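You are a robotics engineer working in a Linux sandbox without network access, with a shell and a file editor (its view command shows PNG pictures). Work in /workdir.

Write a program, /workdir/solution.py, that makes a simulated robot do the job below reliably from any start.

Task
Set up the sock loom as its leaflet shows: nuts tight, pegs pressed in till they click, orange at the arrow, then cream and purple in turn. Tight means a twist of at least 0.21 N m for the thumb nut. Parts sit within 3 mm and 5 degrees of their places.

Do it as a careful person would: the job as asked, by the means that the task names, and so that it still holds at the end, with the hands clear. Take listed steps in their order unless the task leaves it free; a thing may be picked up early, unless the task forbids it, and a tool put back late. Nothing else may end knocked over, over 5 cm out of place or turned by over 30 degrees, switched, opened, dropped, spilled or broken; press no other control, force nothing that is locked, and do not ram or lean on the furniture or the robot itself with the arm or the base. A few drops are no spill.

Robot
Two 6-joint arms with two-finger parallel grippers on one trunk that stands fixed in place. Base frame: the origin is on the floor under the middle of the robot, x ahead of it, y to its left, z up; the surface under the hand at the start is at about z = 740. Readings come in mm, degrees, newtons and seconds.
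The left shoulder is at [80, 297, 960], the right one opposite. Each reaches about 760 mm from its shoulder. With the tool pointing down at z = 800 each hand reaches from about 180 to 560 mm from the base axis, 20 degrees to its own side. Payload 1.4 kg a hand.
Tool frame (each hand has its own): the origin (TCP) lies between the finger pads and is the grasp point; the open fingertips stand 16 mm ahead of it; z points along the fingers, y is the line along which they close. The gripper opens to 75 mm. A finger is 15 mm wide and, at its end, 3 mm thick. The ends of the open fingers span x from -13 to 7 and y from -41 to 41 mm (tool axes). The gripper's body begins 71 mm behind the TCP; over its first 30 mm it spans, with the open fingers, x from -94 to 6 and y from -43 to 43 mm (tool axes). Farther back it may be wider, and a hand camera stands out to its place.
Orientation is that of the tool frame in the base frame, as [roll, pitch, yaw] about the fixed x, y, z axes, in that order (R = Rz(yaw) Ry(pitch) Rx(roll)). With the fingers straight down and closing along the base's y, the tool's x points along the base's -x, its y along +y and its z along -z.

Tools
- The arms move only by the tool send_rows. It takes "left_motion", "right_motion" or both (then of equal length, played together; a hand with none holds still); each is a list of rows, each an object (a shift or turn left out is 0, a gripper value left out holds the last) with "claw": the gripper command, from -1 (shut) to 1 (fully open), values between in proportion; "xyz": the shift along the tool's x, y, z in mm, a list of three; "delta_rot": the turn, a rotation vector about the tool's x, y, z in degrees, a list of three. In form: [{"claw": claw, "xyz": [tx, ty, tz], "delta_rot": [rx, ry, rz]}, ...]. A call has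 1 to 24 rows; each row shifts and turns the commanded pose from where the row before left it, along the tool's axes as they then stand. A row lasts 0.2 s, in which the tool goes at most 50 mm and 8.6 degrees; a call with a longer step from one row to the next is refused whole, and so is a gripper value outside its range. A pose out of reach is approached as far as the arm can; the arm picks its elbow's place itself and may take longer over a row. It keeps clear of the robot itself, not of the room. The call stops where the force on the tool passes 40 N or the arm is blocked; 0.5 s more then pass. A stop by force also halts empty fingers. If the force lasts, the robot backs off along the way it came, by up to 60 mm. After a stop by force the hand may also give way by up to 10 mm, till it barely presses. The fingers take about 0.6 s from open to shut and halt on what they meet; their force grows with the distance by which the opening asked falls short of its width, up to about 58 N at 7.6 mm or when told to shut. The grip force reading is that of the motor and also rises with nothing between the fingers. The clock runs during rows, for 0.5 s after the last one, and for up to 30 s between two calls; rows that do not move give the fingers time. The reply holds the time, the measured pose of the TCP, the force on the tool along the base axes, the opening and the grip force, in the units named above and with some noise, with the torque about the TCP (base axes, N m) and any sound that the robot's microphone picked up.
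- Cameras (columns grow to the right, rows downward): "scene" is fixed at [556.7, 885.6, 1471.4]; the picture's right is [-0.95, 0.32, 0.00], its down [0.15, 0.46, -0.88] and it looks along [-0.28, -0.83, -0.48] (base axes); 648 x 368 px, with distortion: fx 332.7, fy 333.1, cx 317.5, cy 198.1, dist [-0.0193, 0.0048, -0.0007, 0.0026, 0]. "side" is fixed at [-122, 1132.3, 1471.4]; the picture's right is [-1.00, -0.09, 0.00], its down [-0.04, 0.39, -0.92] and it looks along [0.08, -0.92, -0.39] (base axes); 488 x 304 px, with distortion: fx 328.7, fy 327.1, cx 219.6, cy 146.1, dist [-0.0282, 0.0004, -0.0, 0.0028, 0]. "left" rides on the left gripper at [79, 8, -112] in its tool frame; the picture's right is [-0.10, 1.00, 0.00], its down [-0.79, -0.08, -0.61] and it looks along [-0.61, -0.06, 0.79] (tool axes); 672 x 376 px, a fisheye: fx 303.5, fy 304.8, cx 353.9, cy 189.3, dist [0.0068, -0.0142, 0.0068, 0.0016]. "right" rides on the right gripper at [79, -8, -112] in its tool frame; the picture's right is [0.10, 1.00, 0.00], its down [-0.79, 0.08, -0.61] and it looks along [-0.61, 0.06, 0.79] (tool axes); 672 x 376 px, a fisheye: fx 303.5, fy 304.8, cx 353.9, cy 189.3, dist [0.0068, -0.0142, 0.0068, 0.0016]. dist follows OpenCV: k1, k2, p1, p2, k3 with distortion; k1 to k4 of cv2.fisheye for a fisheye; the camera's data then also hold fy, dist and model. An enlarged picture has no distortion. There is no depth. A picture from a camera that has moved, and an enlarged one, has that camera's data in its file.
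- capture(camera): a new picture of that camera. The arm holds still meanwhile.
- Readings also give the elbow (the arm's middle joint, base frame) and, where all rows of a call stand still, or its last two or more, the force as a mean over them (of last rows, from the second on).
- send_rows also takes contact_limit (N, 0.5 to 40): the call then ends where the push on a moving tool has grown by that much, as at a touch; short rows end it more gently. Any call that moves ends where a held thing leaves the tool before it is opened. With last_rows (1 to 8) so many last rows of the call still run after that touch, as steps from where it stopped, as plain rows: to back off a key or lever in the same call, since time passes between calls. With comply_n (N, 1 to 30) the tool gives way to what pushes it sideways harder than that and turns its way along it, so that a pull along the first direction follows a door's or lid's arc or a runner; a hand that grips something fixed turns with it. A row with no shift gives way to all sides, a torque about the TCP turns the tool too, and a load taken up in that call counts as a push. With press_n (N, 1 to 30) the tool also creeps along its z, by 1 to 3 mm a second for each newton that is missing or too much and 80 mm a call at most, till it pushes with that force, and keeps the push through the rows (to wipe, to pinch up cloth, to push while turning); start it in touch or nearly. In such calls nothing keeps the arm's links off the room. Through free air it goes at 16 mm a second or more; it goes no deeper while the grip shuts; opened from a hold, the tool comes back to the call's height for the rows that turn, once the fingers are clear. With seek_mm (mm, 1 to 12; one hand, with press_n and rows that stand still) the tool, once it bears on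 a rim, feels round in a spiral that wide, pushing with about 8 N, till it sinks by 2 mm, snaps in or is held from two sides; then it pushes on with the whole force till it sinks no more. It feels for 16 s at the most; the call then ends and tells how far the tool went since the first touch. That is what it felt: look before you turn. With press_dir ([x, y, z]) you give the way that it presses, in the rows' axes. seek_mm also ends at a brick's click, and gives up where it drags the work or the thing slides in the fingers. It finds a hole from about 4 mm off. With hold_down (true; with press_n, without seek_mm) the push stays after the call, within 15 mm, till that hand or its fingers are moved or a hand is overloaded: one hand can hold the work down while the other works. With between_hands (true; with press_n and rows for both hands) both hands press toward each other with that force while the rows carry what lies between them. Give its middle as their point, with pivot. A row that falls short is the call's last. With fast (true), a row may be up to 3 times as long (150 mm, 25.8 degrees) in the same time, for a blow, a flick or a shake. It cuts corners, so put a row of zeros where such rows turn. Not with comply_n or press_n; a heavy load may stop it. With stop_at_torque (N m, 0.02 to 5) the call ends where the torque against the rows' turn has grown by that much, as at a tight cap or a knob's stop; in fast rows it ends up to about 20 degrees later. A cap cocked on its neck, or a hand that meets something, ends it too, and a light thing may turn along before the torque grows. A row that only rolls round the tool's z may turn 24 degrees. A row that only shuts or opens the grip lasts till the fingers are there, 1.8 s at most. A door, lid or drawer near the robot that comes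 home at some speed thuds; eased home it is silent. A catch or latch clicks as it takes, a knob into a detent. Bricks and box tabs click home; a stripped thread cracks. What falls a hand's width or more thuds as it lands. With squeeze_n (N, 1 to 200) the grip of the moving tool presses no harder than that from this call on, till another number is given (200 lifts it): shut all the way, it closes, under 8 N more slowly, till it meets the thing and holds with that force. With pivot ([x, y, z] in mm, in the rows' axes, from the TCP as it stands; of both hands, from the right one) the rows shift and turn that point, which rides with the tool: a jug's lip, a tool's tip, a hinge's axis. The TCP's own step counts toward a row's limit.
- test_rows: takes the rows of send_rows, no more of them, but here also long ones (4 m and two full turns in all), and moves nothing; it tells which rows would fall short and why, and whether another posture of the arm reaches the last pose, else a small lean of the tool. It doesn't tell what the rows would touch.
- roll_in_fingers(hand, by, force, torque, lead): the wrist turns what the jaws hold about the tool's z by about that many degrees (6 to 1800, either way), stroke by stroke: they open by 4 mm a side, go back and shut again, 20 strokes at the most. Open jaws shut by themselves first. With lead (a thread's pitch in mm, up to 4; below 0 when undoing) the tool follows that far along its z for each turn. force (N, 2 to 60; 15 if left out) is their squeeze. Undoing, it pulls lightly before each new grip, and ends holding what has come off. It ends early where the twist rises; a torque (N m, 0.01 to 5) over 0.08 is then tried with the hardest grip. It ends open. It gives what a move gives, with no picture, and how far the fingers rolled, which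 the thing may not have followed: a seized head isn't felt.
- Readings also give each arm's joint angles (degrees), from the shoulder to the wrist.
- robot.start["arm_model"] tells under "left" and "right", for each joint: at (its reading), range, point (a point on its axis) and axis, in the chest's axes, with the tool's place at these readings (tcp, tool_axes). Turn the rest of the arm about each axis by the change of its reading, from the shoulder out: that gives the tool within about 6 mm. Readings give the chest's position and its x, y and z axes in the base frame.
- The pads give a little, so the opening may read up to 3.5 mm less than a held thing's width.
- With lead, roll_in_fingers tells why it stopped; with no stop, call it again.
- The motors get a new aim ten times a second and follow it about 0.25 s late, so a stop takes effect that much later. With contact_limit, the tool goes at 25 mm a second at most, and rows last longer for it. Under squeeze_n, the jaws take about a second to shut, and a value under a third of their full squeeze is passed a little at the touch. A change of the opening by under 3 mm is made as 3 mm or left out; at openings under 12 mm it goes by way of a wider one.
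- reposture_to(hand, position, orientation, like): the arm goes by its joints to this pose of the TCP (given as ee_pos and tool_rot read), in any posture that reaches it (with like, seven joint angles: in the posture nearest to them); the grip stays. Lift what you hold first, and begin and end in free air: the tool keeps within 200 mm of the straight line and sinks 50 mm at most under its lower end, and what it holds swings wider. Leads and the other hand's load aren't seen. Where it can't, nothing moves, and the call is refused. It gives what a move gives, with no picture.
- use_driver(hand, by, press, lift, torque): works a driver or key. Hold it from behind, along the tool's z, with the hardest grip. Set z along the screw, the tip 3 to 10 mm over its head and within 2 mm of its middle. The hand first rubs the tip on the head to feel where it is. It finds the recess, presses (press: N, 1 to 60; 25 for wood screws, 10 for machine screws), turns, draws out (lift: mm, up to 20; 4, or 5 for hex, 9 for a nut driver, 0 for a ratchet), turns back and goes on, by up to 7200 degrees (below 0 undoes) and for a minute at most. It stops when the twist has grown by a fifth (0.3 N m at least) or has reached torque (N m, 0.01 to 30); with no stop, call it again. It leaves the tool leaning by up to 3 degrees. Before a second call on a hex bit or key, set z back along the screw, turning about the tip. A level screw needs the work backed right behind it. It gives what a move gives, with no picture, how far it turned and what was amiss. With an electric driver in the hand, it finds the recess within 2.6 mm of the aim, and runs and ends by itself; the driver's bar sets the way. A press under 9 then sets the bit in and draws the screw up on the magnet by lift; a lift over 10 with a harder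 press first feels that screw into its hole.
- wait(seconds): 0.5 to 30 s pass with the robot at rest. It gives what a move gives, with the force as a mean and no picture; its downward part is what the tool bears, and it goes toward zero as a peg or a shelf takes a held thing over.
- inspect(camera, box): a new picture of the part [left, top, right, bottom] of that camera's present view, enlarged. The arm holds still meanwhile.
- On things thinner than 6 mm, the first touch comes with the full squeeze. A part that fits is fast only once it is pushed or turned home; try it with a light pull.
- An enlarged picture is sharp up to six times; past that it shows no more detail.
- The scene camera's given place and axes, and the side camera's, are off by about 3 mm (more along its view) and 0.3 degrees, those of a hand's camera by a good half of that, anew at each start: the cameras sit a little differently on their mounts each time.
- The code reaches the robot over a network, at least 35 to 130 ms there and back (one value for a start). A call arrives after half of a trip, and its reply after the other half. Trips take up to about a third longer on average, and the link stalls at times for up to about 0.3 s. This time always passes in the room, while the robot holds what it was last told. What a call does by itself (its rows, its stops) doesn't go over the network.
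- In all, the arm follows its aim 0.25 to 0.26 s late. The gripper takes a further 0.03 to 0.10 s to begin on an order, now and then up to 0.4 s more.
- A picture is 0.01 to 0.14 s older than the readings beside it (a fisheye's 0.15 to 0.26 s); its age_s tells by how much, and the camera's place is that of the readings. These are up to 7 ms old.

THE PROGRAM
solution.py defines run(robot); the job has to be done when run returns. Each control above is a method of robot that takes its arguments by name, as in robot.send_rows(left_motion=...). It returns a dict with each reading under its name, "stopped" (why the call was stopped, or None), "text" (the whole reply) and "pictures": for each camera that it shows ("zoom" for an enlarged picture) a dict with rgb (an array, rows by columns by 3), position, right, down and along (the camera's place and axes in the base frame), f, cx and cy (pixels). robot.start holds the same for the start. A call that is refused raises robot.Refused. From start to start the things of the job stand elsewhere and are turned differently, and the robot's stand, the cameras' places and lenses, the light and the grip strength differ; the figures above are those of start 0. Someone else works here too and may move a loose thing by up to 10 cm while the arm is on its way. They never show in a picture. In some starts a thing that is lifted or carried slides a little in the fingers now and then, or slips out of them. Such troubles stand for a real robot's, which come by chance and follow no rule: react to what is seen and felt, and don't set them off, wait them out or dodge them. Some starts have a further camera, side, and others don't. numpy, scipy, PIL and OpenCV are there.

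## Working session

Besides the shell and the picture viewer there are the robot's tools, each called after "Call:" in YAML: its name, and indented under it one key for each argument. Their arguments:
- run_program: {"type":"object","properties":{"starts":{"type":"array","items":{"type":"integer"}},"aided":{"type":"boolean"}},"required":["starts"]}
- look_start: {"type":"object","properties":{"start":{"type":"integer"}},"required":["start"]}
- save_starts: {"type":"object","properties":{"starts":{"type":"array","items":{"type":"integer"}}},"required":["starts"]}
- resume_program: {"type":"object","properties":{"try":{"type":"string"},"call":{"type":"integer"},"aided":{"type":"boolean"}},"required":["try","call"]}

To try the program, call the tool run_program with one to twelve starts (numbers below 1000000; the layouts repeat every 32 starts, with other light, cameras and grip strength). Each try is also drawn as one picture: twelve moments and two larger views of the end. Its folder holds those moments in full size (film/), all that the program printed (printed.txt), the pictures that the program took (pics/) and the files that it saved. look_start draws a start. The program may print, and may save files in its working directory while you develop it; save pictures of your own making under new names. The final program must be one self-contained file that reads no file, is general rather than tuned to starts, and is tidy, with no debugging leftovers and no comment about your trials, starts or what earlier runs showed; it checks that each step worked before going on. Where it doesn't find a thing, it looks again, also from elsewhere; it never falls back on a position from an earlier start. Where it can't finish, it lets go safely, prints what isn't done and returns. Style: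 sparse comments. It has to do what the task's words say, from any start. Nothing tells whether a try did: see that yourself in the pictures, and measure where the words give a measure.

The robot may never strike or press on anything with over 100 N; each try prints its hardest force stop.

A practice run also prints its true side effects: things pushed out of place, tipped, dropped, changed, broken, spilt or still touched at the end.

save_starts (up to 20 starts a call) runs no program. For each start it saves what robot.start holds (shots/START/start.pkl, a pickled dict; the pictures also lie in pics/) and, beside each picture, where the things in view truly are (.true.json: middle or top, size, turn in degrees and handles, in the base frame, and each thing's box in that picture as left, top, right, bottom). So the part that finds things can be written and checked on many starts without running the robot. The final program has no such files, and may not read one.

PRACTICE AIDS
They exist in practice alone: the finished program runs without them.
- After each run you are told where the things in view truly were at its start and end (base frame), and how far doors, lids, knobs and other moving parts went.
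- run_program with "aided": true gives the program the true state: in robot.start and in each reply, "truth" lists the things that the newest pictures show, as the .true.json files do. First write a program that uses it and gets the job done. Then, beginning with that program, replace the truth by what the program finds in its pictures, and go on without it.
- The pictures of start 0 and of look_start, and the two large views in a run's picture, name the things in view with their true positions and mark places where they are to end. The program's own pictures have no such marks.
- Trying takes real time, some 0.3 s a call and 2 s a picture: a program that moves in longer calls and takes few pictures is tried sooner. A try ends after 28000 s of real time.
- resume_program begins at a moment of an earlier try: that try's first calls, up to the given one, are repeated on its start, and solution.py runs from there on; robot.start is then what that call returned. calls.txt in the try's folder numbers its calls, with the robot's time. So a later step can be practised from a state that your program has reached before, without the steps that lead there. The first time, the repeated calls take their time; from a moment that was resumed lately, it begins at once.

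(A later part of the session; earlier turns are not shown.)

```bash
cd /workdir && ls && wc -l src/*.py && cat build.sh
```

```text
__pycache__
an1.py
an2.py
an3.py
arm0.py
build.sh
cal0.py
dbg.py
dbg2.py
ds.py
dv.py
f1.py
f2.py
f3.py
f4.py
f5.py
f6.py
f7.py
f8.py
kin.py
mont.py
old
ortho.py
p1.py
p2.py
p3.py
p4.py
pics
runs
shots
solution.py
src
start0
t1.py
t2.py
t3.py
t4.py
truth.py
v
vw.py
x10.py
x7.py
x8.py
x9.py
xc.py
xl.py
  145 src/a_kin.py
  151 src/b_world.py
  174 src/c_view.py
  219 src/d_find.py
  343 src/e_arm.py
  214 src/f_plan.py
  570 src/g_job.py
 1816 total
#!/bin/sh
cd /workdir; cat src/*.py "$@" > solution.py; python3 -m py_compile solution.py
```

```bash
cd /workdir && cat src/g_job.py
```

```text
# ---------------------------------------------------------------- the job

PEG_HOLES = np.vstack([RAIL_HOLES, (0, 119, RAIL_Z), (0, -119, RAIL_Z)])
PLACES = {'brown': STUDS, 'brass': STUDS, 'orange': PEG_HOLES[[0]], 'purple': PEG_HOLES[[2, 4, 6, 7, 9, 11, 13]],
          'cream': PEG_HOLES[[1, 3, 5, 8, 10, 12, 14, 15]]}
NAMES = {'brown': 'bridge', 'brass': 'thumb nut', 'orange': 'orange peg', 'purple': 'purple peg', 'cream': 'cream peg'}
HOVER = 34.0
STROKE_STEP = 7.5
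END_ON = -36.0  # the swing at which a held peg hides behind its head
NUT_TOP = RAIL_Z + 15
TIGHT = 0.38  # N m over the free-running twist, with a margin for the joints' friction


def part(hole):
    """Which part a peg hole is in: 0 for the rails, 1 or -1 for a bridge."""
    return int(np.sign(hole[1])) if abs(hole[0]) < 10 else 0


def nearest(places, point):
    return min(places, key=lambda place: norm((place - point)[:2]))


def in_loom(peg):
    tip = peg.foot()
    return peg.standing() and norm((nearest(PEG_HOLES, tip) - tip)[:2]) < 9 and tip[2] < RAIL_Z


class Job:
    def __init__(self, robot):
        self.things = [peg_in(hole, None, 0.0) for hole in RACK_HOLES]
        self.arms = [Arm(robot, hand, self.things) for hand in SIDE]
        self.arm = self.arms[1]
        self.rng = np.random.default_rng(0)
        self.troubles = Trouble, robot.Refused
        self.failed, self.tight, self.presses, self.unclicked = [], [], [], []
        self.grasp, self.relays, self.fitters = None, 0, {}

    def use(self, arm):
        if arm is not self.arm:
            self.arm.travel(PARK)
            self.arm, arm.cov = arm, arm.cov + np.diag(4 * BOARD_DRIFT) ** 2

    def loose(self, colour):
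        return [t for t in self.things if t.colour == colour and not t.fixed]

    def open_places(self, colour):
        fitted = [t.p for t in self.things if t.fixed and t.colour == colour]
        return [place for place in PLACES[colour] if all(norm((place - p)[:2]) > 6 for p in fitted)]

    def places_for(self, thing):
        """Pegs that look alike click either in the rails or in a bridge, so each tries the rails first."""
        places = self.open_places(thing.colour)
        if thing.kind != 'peg':
            return places
        untried = [hole for hole in places if part(hole) not in thing.refused] or places
        return [hole for hole in untried if not part(hole)] or untried

    def fix(self, thing):
        thing.fixed = True
        self.things.append(thing)

    def forget(self, gone):
        self.things[:] = [t for t in self.things if t not in gone]

    # -- knowing where things are

    def observe(self):
        view = self.arm.look()
        if norm(np.sqrt(np.diag(view.cov)[:3])) < 8:
            self.note_standing(view)
            self.note_lying(view)
        return view

    def note_standing(self, view):
        sites = [(hole, None) for hole in RACK_HOLES] + [(hole, c) for c in PEG_COLOURS for hole in self.open_places(c)]
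        for hole, due in sites:
            if unit(view.pos - hole)[2] < 0.6 or not view.sees(hole + lathe((0, 7))).all():
                continue
            there = [t for t in self.things if t.standing() and norm((t.p - hole)[:2]) < 5]
            if hole_shade(view, hole, np.eye(3), 4.2) < 0.6:
                self.forget(there)
            elif view.sees(hole + 44 * UP) and (there or due):
                peg = standing_peg(view, hole)
                if due and peg.colour == due:
                    peg = max((fit(view, peg_in(hole + z * UP, due), (1, 1, 2), (2, 2, 2), (2.5, 1.5, 1, 0.8)) for z in (0, 6)),
                              key=lambda t: t.score)
                if peg.score > max([t.score for t in there], default=0.7) and due in (None, peg.colour):
                    peg.refused = sum((t.refused for t in there), ())
                    self.forget(there)
                    self.things.append(peg)

    def note_lying(self, view):
        lying = [t for t in self.things if not t.fixed and not t.standing()]
        shown = {t: view.sees(t.beads()[:, :3]).mean() * (unit(view.pos - t.p)[2] > 0.6) for t in lying}
        raised = [t for t in self.things if t not in lying and t.colour]
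        if self.arm.held:
            raised.append(self.arm.held.carried(*self.arm.pose()))
        screens = view.project(np.vstack([STUDS] + [t.beads()[:, :3] for t in raised]))

        def screened(thing, reach):
            return norm(screens - view.project(thing.middle()), axis=1).min() < reach * view.scale(thing.middle())

        missing = [t for t in lying if shown[t] == 1 and not screened(t, 25)]
        for thing in lying_things(view, [t for t in lying if shown[t] > 0.7]):
            rivals = [t for t in self.things if t in lying and overlap(t, thing) > 5]
            same = any(alike(t, thing) for t in rivals)
            if screened(thing, 7):
                continue
            missing = [t for t in missing if t not in rivals]
            if same or all(thing.score > t.score - 0.05 or shown[t] == 1 and norm(t.middle() - thing.middle()) > 7 for t in rivals):
                thing.refused = sum((t.refused for t in rivals if t.colour == thing.colour), ())
                self.forget(rivals)
                self.things.append(thing)
        self.forget(missing)

    def scan(self, targets, distance=310):
        views = []
        for target in targets:
            patch = target + np.stack(grid((-55, 0, 55), (-55, 0, 55), [0]), -1)
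            if views and np.any([v.sees(patch) & (unit(v.pos - patch)[:, 2] > 0.8) for v in views], 0).all():
                continue
            arms = sorted(self.arms, key=lambda arm: norm((arm.base() - target)[:2]) - 170 * (arm is self.arm))
            for arm, away in itertools.product(arms, (distance, 0.8 * distance)):
                q = arm.viewpoint(target, away, self.rng)
                if q is not None:
                    self.use(arm)
                    arm.travel(q)
                    views.append(self.observe())
                    break
        return views

    def survey(self, side, distance=310):
        self.scan([np.array([x, side * y, 757.0]) + self.rng.uniform(-1, 1, 3) * [310 - distance, 310 - distance, 0] / 2
                   for y in (400, 290, 180, 60) for x in (-165, -50, 75)], distance)

    def search(self, near):
        offsets = [(0, 0, 0), (-75, -75, 0), (75, -75, 0), (75, 75, 0), (-75, 75, 0)]
        self.scan(np.clip(near + np.array(offsets), (-190, -440, 757), (110, 410, 757)), 280)

    # -- choosing

    def fitting(self, arm, thing):
        key = arm.hand, thing.colour, thing.refused
        if key not in self.fitters:
            self.fitters[key] = fitter(arm, thing.colour, self.places_for(thing))
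        return self.fitters[key]

    def choose(self, arm, thing, direct, like=None, limit=np.inf):
        """The cheapest grasp from which the thing can be fitted directly, or else just moved."""
        grasp = grasps(thing, direct)
        grasp = some(grasp, grasp.cost < limit)
        cost = grasp.cost + sum(7 * np.exp(-(apart(grasp, p, R) / 2) ** 2) for hand, p, R in self.failed if hand == arm.hand)
        cost = cost + effort(arm, grasp.p, grasp.R, grasp.opening)
        if thing.kind == 'peg' and in_loom(thing):
            cost = cost + (lever(grasp.R, PEG_PAD) / 35) ** 2
        elif direct and np.isfinite(cost).any():
            ok = np.argsort(cost)[:min(np.isfinite(cost).sum(), 250)]
            cost, rest = np.full(len(cost), np.inf), cost[ok] + self.fitting(arm, thing)(thing, some(grasp, ok))
            cost[ok] = rest
        stay = 0 if like is None else 4 * apart(grasp, like.p, like.R)
        return some(grasp._replace(cost=cost), (cost + stay).argmin())

    def best_rest(self, arm, held, grasp):
        """Where to lay the thing down so that one of the arms can fit it from there."""
        cost, p, R, lying = rests(arm, held, grasp.by_head, grasp.opening)
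        middle = np.mean([other.base()[1] for other in self.arms])
        best = np.inf, None, None, None
        for k in np.argsort(cost + 2.5 * self.rng.gumbel(size=len(cost)))[:50]:
            if cost[k] < best[0]:
                there = lying.carried(p[k], R[k])
                onward = min(self.choose(other, there, True, limit=1.5).cost for other in self.arms)
                total = cost[k] + min(onward, 60 + abs(there.p[1] - middle) / 20)
                best = min(best, (total, p[k], R[k], lying), key=lambda option: option[0])
        return best

    def advance(self, colour):
        """Fits one thing of this colour, or brings one to where it can be fitted from."""
        self.fitters.clear()
        things = [t for t in self.loose(colour) if in_loom(t)] or self.loose(colour)
        ways = [(self.choose(arm, t, True), arm, t) for t in things for arm in self.arms]
        ways.sort(key=lambda way: way[0].cost + (way[1] is not self.arm) - 5 * min(way[2].score, 0.8) - 5 * bool(way[2].refused))
        for grasp, arm, thing in ways:
            cost, direct = grasp.cost, True
            for carrier in self.arms if cost > 22 and not in_loom(thing) else ():
                carry = self.choose(carrier, thing, False)
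                if carry.cost + 12 < cost:
                    total = carry.cost + self.best_rest(carrier, in_hand(thing, carry), carry)[0] + 6 + 5 * self.relays
                    if total < cost:
                        cost, grasp, arm, direct = total, carry, carrier, False
            if np.isfinite(cost):
                break
        else:
            raise Trouble('no %s can be taken' % NAMES[colour])
        self.take(arm, thing, grasp, direct)
        self.relays = 0 if direct else self.relays + 1
        if in_loom(thing) and self.seat(nearest(PEG_HOLES, thing.p)):
            return
        arm.rise(14, step=4)
        arm.rise(16)
        if not direct:
            self.lay()
        elif thing.kind == 'peg':
            self.fit_peg()
        else:
            self.fit_on_stud()

    # -- handling

    def take(self, arm, thing, grasp, direct):
        self.use(arm)
        for _ in range(4):
            self.grasp = grasp
            if abs(arm.opening - max(grasp.opening, 48)) > 3:
                arm.grip(max(grasp.opening, 48))
            arm.travel(arm.joints(grasp.p + HOVER * UP, grasp.R))
            self.observe()
            near = [t for t in self.loose(thing.colour) if norm(t.middle() - thing.middle()) < 25 and in_loom(t) == in_loom(thing)]
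            if not near:
                raise Trouble('the %s is not where it was' % NAMES[thing.colour])
            thing = min(near, key=lambda t: norm(t.middle() - thing.middle()))
            grasp = self.choose(arm, thing, direct, grasp)
            if not np.isfinite(grasp.cost):
                raise Trouble('the %s cannot be taken as planned' % NAMES[thing.colour])
            if apart(grasp, self.grasp.p, self.grasp.R) < 1.6:
                break
        else:
            raise Trouble('no steady plan for the grasp')
        self.grasp = grasp
        arm.line(grasp.p + 17 * UP, grasp.R, step=8, claw=grasp.opening)
        arm.settle(grasp.p + 17 * UP, grasp.R, PEG_PAD, tol=1.0, tries=3)
        arm.line(grasp.p + 0.7 * UP, grasp.R, step=2.5)
        if norm(arm.settle(grasp.p, grasp.R, PEG_PAD, tol=0.9, tries=3)[:3]) > 3.5:
            raise Trouble('the fingers do not get down')
        p, R = arm.pose()
        arm.grip(0, 25)
        if not 7 < arm.opening < grasp.opening - 3:
            raise Trouble('the fingers did not shut on the %s' % NAMES[thing.colour])
        self.forget([thing])
        arm.held = in_hand(thing, grasp._replace(p=p, R=R))

    def check_load(self, depth_sd=0.2):
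        arm = self.arm
        swings = range(-45, 46, 15) if arm.held.kind == 'peg' else (-14, 0, 14)
        if arm.measure(depth_sd=depth_sd) < 0.85 and arm.measure(swings, 2.0) < CLEAR_FIT:
            raise Trouble('the %s is not to be made out in the fingers' % NAMES[arm.held.colour])

    def release(self, opening):
        self.arm.held = None
        self.arm.grip(opening)
        self.arm.rise(HOVER)

    def lay(self):
        arm = self.arm
        cost, p, R, lying = self.best_rest(arm, arm.held, self.grasp)
        if not np.isfinite(cost):
            raise Trouble('there is no room to lay it down')
        turn = logm(arm.held.R @ lying.R.T)
        path = np.array([p + R @ (lying.foot() - lying.moved(lying.p, expm(turn * t) @ lying.R).foot()) for t in np.linspace(1, 0, 10)])
        arm.travel(arm.joints(path[0] + 20 * UP, R))
        self.observe()
        arm.line(path[0] + 8 * UP, R, step=6)
        if norm(turn) > 0.03:
            arm.grip(0, 8)
        arm.line(path[0] + UP, R, step=2.5)
        arm.follow(arm.joints(path + 0.7 * UP, np.broadcast_to(R, (len(path), 3, 3))))
        self.things.append(lying.carried(*arm.pose()))
        self.release(self.grasp.opening)
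        self.observe()

    def swipe(self, goal):
        arm = self.arm
        path, R, out, gain = plan_swipe(arm, goal)
        arm.travel(arm.joints(path[0] + 7 * out + 16 * UP, R))
        self.observe()
        arm.grip(0, 5)
        arm.line(path[0] + 7 * out + UP, R, step=3)
        arm.settle(path[0] + 7 * out, R, PEG_PAD, tol=1.0, tries=2)
        path = np.vstack([path[0] + 3 * out, path])
        ahead = np.outer(np.linspace(0, 3, len(path)).clip(0, 1), arm.strain(arm.held.foot(), -0.6 * out))
        arm.follow(arm.joints(path, np.broadcast_to(R, (len(path), 3, 3))), ahead)
        arm.settle(path[-1], R, PEG_PAD, tol=1.2, tries=2)
        arm.line(path[-1] + 5 * out, R, step=3)
        arm.grip(0)
        arm.held = arm.held.swung(gain)
        arm.rise(25)
        found = arm.measure(np.linspace(-gain, 15 * np.sign(gain), 7), 2.0) > CLEAR_FIT
        if not found or swing(arm.held) < -22:
            arm.held = arm.held.swung(END_ON - swing(arm.held) if gain > 0 else 0)
            raise Trouble('the peg is not to be made out in the fingers')

    def aim(self, last):
        """Swings the peg until a hole can take it; gives that hole and the hand's yaw, or None if none is in reach."""
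        arm, holes = self.arm, self.places_for(self.arm.held)
        for swipes in range(5):
            cost, yaw = insertions(arm, holes, arm.held.p, [swing(arm.held)])
            swiped = swipe_costs(insertions(arm, holes, arm.held.p, PEG_LEANS)[0].min(0))
            if cost.min() < swiped.min() + 3 + 2 * swipes or not np.isfinite(swiped.min()) or swipes == 4:
                break
            self.swipe(PEG_LEANS[swiped.argmin()])
        k = np.argmin(cost[:, 0] - [2 * np.array_equal(hole, last) for hole in holes])
        return (holes[k], yaw[k, 0]) if np.isfinite(cost[k, 0]) else (None, None)

    def fit_peg(self):
        arm, hole, offset = self.arm, None, np.zeros(2)
        for attempt in range(14):
            last, (hole, yaw) = hole, self.aim(hole)
            if hole is None:
                return self.lay()
            again, b = np.array_equal(hole, last), swing(arm.held)
            R = arm.upright(tool(yaw, b))
            arm.travel(arm.joints(hole + (15 if again else 21) * UP - R @ arm.held.foot(), R), claw=0, squeeze_n=200)
            view = arm.look()
            self.check_load()
            if abs(swing(arm.held) - b) > 6:
                continue
            spot = min([hole] + list(view.on_plane(dark_spots(view)[:, :2], RAIL_Z)), key=lambda P: 2.5 if P is hole else norm(P - hole))
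            offset = offset * again + (attempt > 2) * self.rng.normal(0, 0.5, 2)
            off = self.enter(spot, yaw, offset)
            if off is not None:
                offset = np.clip(0.6 * offset - (0.3, 0.5) * np.clip(off[:2], -3, 3), -1.6, 1.6)
            elif self.seat(spot):
                return
            arm.line(arm.pose()[0] + (RAIL_Z + 12 - arm.tip()[2]) * UP, step=4)
        raise Trouble('the peg does not go in')

    def enter(self, hole, yaw, offset):
        """Lands the tip tilted beyond the hole, drags it in and straightens it; gives how far off it is, unless it sank."""
        arm, axes = self.arm, rot('z', yaw)
        out, across, _ = axes.T
        R, tip, t = arm.upright(tool(yaw, swing(arm.held))), arm.held.foot(), np.linspace(0, 1, 5)[1:, None]
        leaning, shift = expm(-across * np.radians(8) * (1 - np.vstack([0, t]))) @ R, axes[:, :2] @ offset
        start = hole + shift + 2 * out - leaning[0] @ tip
        arm.heard = ''
        arm.line(start + 8 * UP, leaning[0], step=6, rest=0)
        arm.line(start + 3 * UP, leaning[0], step=2.5)
        arm.settle(start + 3 * UP, leaning[0], tip, tol=0.7, weights=(1, 1, 0.5, 0.3, 0.3, 0.1), tries=4)
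        arm.line(start - 2 * UP, leaning[0], step=2)
        drag = arm.joints(start - 2 * UP - t * (6 * out + 2 * UP), leaning[[0] * 4])
        straighten = arm.joints(hole + (1 - t) * shift - (4 + 3 * t) * UP - (4 - 3 * t) * out - leaning[1:] @ tip, leaning[1:])
        arm.follow(np.vstack([drag, straighten]), arm.strain(tip, -2 * UP))
        held, view = arm.held, arm.look()
        seen = arm.measure(view=view) > 0.6
        off = (arm.tip() - hole) @ axes
        arm.held = arm.held if off[2] > -5 else held
        sunk = 'snap' in arm.heard or off[2] < -1.7 and norm(off[:2]) < 3.2 and (seen or off[2] < -7)
        return None if sunk else off

    def press(self, hole):
        """Pushes harder and harder until the peg clicks; tells whether it slid down with nothing to hold it."""
        arm = self.arm
        tip, R, loose = arm.held.foot(), arm.pose()[1], False
        most = min(31, 18 / np.abs(arm.strain(tip, UP)).max())
        for force in np.r_[4:most:4, most]:
            if 'snap' in arm.heard or loose and force > 16:
                break
            arm.push(tip, force)
            off = arm.tip() - hole
            loose = loose or force <= 8 and off[2] < -8.5 - force / 5
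            if norm(logm(arm.pose()[1] @ R.T)) > 0.2 or norm(off[:2]) > 5 + force / 3 or off[2] < -16 - force / 2:
                break
        arm.push(tip, force / 3)
        arm.push(tip, 0)
        return loose

    def seat(self, hole):
        """Presses the peg home, or leaves it for a fresh grip. False if it has drawn it out, as this part does not hold it."""
        arm, key = self.arm, tuple(nearest(PEG_HOLES, hole))
        if key in self.presses:
            arm.heard = ''
            arm.grip(0)
        loose = self.press(hole)
        self.presses.append(key)
        peg, hopeless = peg_in(hole, arm.held.colour), self.presses.count(key) > 5 or len(arm.held.refused) > 4
        if 'snap' not in arm.heard and not hopeless and (loose or self.presses.count(key) > 2):
            if arm.comes_free():
                arm.held.refused += (part(hole),)
                self.presses = [other for other in self.presses if other != key]
                self.fitters.clear()
                return False
            arm.line(arm.pose()[0] - 9 * UP, step=2)
        peg.refused, peg.fixed = arm.held.refused, 'snap' in arm.heard or hopeless
        if hopeless and 'snap' not in arm.heard:
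            self.unclicked.append(peg)
        if not peg.fixed:
            peg.p, peg.score = peg.p + 3 * UP, 0.5
        self.things.append(peg)
        self.release(25)
        return True

    def fit_on_stud(self):
        arm, kind = self.arm, self.arm.held.kind
        self.check_load(2.0)
        options = [(stud, p, R, cost) for stud in self.places_for(arm.held) for p, R, cost in seatings(kind, stud)]
        turned = np.array([R @ arm.held.R.T for _, _, R, _ in options])
        cost = effort(arm, np.array([option[1] for option in options]) - turned @ arm.held.p, turned, self.grasp.opening, (4, 14))
        if not np.isfinite(cost.min()):
            raise Trouble('the %s cannot be brought to a stud' % kind)
        stud, _, pose, _ = options[np.argmin(cost + [option[3] for option in options])]

        def hand(height, aside=np.zeros(3), twist=0.0):
            R = rot('z', twist) @ pose @ arm.held.R.T
            return stud + aside + height * UP - R @ arm.held.foot(), R

        for attempt in range(12):
            if attempt % 3 == 0:
                arm.travel(arm.joints(*hand(14 if attempt else 20)))
                arm.look()
                self.check_load()
            aside = rot('z', 137 * attempt) @ [0.25 * np.sqrt(attempt), 0, 0]
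            arm.line(*hand(3, aside), step=3)
            arm.settle(*hand(3, aside), arm.held.foot(), tol=0.5, weights=(1, 1, 0.5, 0.5, 0.5, 0.6), tries=4)
            arm.line(*hand(-6.5, aside), step=2)
            if arm.tip()[2] < stud[2] - 3.8:
                break
        else:
            raise Trouble('the %s does not go onto the stud' % kind)
        if kind == 'nut':
            arm.line(*hand(-9), step=2)
            seated = arm.held.moved(stud + 7.5 * UP, np.eye(3))
        else:
            for twist in (0, 2, -2, 3.5, -3.5, 5, -5):
                arm.line(*hand(-19, twist=twist), step=2.5)
                if arm.tip()[2] < RAIL_Z - 3:
                    break
            else:
                raise Trouble('the bridge does not go between the rails')
            arm.line(*hand(-27), step=2.5)
            seated = arm.held.moved(stud - 14 * UP, rot('z', -90 * np.sign(stud[1])))
        arm.push(arm.held.foot(), 0)
        self.fix(seated)
        self.release(self.grasp.opening)

    def tighten(self, stud):
        nut = next(t for t in self.things if t.fixed and t.kind == 'nut' and norm((t.p - stud)[:2]) < 6)
        arm = max(self.arms, key=lambda arm: strokes(arm, stud + UP)[0])
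        _, turns, pad = strokes(arm, stud + UP)
        if turns is None:
            raise Trouble('the nut is out of reach')
        self.use(arm)
        turns = rot('z', -np.arange(0, 10 * len(turns) - 9, STROKE_STEP / 2)) @ turns[0]

        def joints(steps, lift=0.0):
            return arm.joints(nut.p + (lift - 5) * UP - turns[steps] @ pad, turns[steps])

        arm.grip(44)
        arm.travel(joints(0, 25))
        arm.look()
        arm.line(nut.p - 5 * UP - turns[0] @ pad, turns[0], step=3)
        readings, total, strained = [], 0, 0
        while total < 12 * 360:
            arm.settle(nut.p - 5 * UP - turns[0] @ pad, turns[0], pad, tol=1.4, tries=3)
            arm.grip(0, 48 if strained else 28)
            if not 22 < arm.opening < 31:
                raise Trouble('the fingers missed the nut')
            k = 0
            while k < len(turns) - 2:
                steps = np.arange(k, min(k + (2 if strained else 25 if total < 4 * 360 else 11), len(turns)), 1 if strained else 2)[1:]
                turned = (steps[-1] - k) * STROKE_STEP / 2
                nut.p[2] = max(NUT_TOP, nut.p[2] - turned / 360)
                arm.follow(joints(steps), slack=10, rest=1)
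                k, total = steps[-1], total + turned
                twist = arm.twist - (np.percentile(readings, 40) if len(readings) > 4 else 0.15)
                if twist > TIGHT and strained:
                    self.tight.append(tuple(stud))
                    nut.p[2] = NUT_TOP
                    arm.play([arm.motor], rest=2)
                    return self.release(44)
                if twist > 0.12 and not strained:
                    arm.grip(0, 48)
                strained = 6 if twist > 0.12 else max(strained - 1, 0)
                readings += [arm.twist] * (not strained)
            arm.grip(44)
            arm.follow(joints(np.r_[k:0:-2, 0]))
        raise Trouble('the nut does not tighten')

    def recover(self):
        arm = self.arm
        arm.sync()
        self.fitters.clear()
        near = arm.pose()[0] if self.grasp is None or arm.held else self.grasp.p
        if self.grasp is not None:
            self.failed.append((arm.hand, self.grasp.p, self.grasp.R))
        if arm.held and arm.opening > 5:
            tip = arm.tip()
            on_loom = np.all(np.abs(tip[:2]) < (50, 200)) and tip[2] < (RAIL_Z - 1 if arm.held.kind == 'peg' else STUD_Z - 1)
            if not on_loom or arm.comes_free():
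                arm.rise(12, step=3)
                arm.rise(20)
                arm.sync()
                return self.lay()
            arm.line(arm.pose()[0] - 9 * UP, step=2)
        self.release(arm.opening + 10 if arm.opening < 30 else arm.opening)
        arm.sync()
        self.search(near)

    def attempt(self, action, *arguments):
        """Runs one step, and after trouble gets the hand empty and clear again."""
        for step in [lambda: action(*arguments)] + [self.recover] * 4:
            try:
                step()
                break
            except self.troubles as trouble:
                print('Trouble:', trouble)
        self.grasp = None if self.arm.held is None else self.grasp
        return self.arm.held is None

    def get_ready(self):
        for arm in self.arms:
            arm.sync()
        for arm in self.arms:
            self.use(arm)
            arm.calibrate()

    def complete(self, colour):
        """Fills all places of this colour; tells whether that worked."""
        searches = 0
        for _ in range(6 * len(PLACES[colour]) + 10):
            slack = [stud for stud in STUDS if colour == 'brass' and tuple(stud) not in self.tight
                     and not any(np.array_equal(stud, place) for place in self.open_places(colour))]
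            if slack:
                step = self.tighten, slack[0]
            elif not self.open_places(colour):
                return True
            elif self.loose(colour):
                step = self.advance, colour
            elif searches < 6:
                searches += 1
                step = self.survey, (1, -1)[(colour == 'cream') == searches % 2], 260
            else:
                break
            if not self.attempt(*step):
                break
        return False

    def review(self):
        """Looks over the loom and reopens the place of any peg whose hole shows empty."""
        for y in (-80, 80):
            for view in self.scan([np.array([0.0, y, RAIL_Z])], 270):
                spots = view.on_plane(dark_spots(view)[:, :2], RAIL_Z)
                self.forget([t for t in self.things if t.fixed and t.kind == 'peg' and np.any(norm((spots - t.p)[:, :2], axis=1) < 2)])

    def work(self):
        for _ in range(3):
            try:
                self.get_ready()
                break
            except self.troubles as trouble:
                print('Trouble:', trouble)
        else:
            return
        for side in (-1, 1):
            self.attempt(self.survey, side)
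        if all(self.complete(colour) for colour in PLACES):
            self.attempt(self.review)
            all(self.complete(colour) for colour in PEG_COLOURS)

    def finish(self):
        arm = self.arm
        for step in ([lambda: self.release(arm.opening + 12)] if arm.held else []) + [lambda: arm.travel(PARK)]:
            with contextlib.suppress(*self.troubles):
                step()
        missing = ['%d x %s not fitted' % (len(self.open_places(c)), NAMES[c]) for c in PLACES if self.open_places(c)]
        missing += ['a thumb nut not tight'] * (2 - len(self.tight)) + ['a %s did not click' % NAMES[t.colour] for t in self.unclicked]
        print('Not done: ' + '; '.join(missing) if missing else 'The loom is set up.')


def run(robot):
    job = Job(robot)
    job.work()
    job.finish()
```

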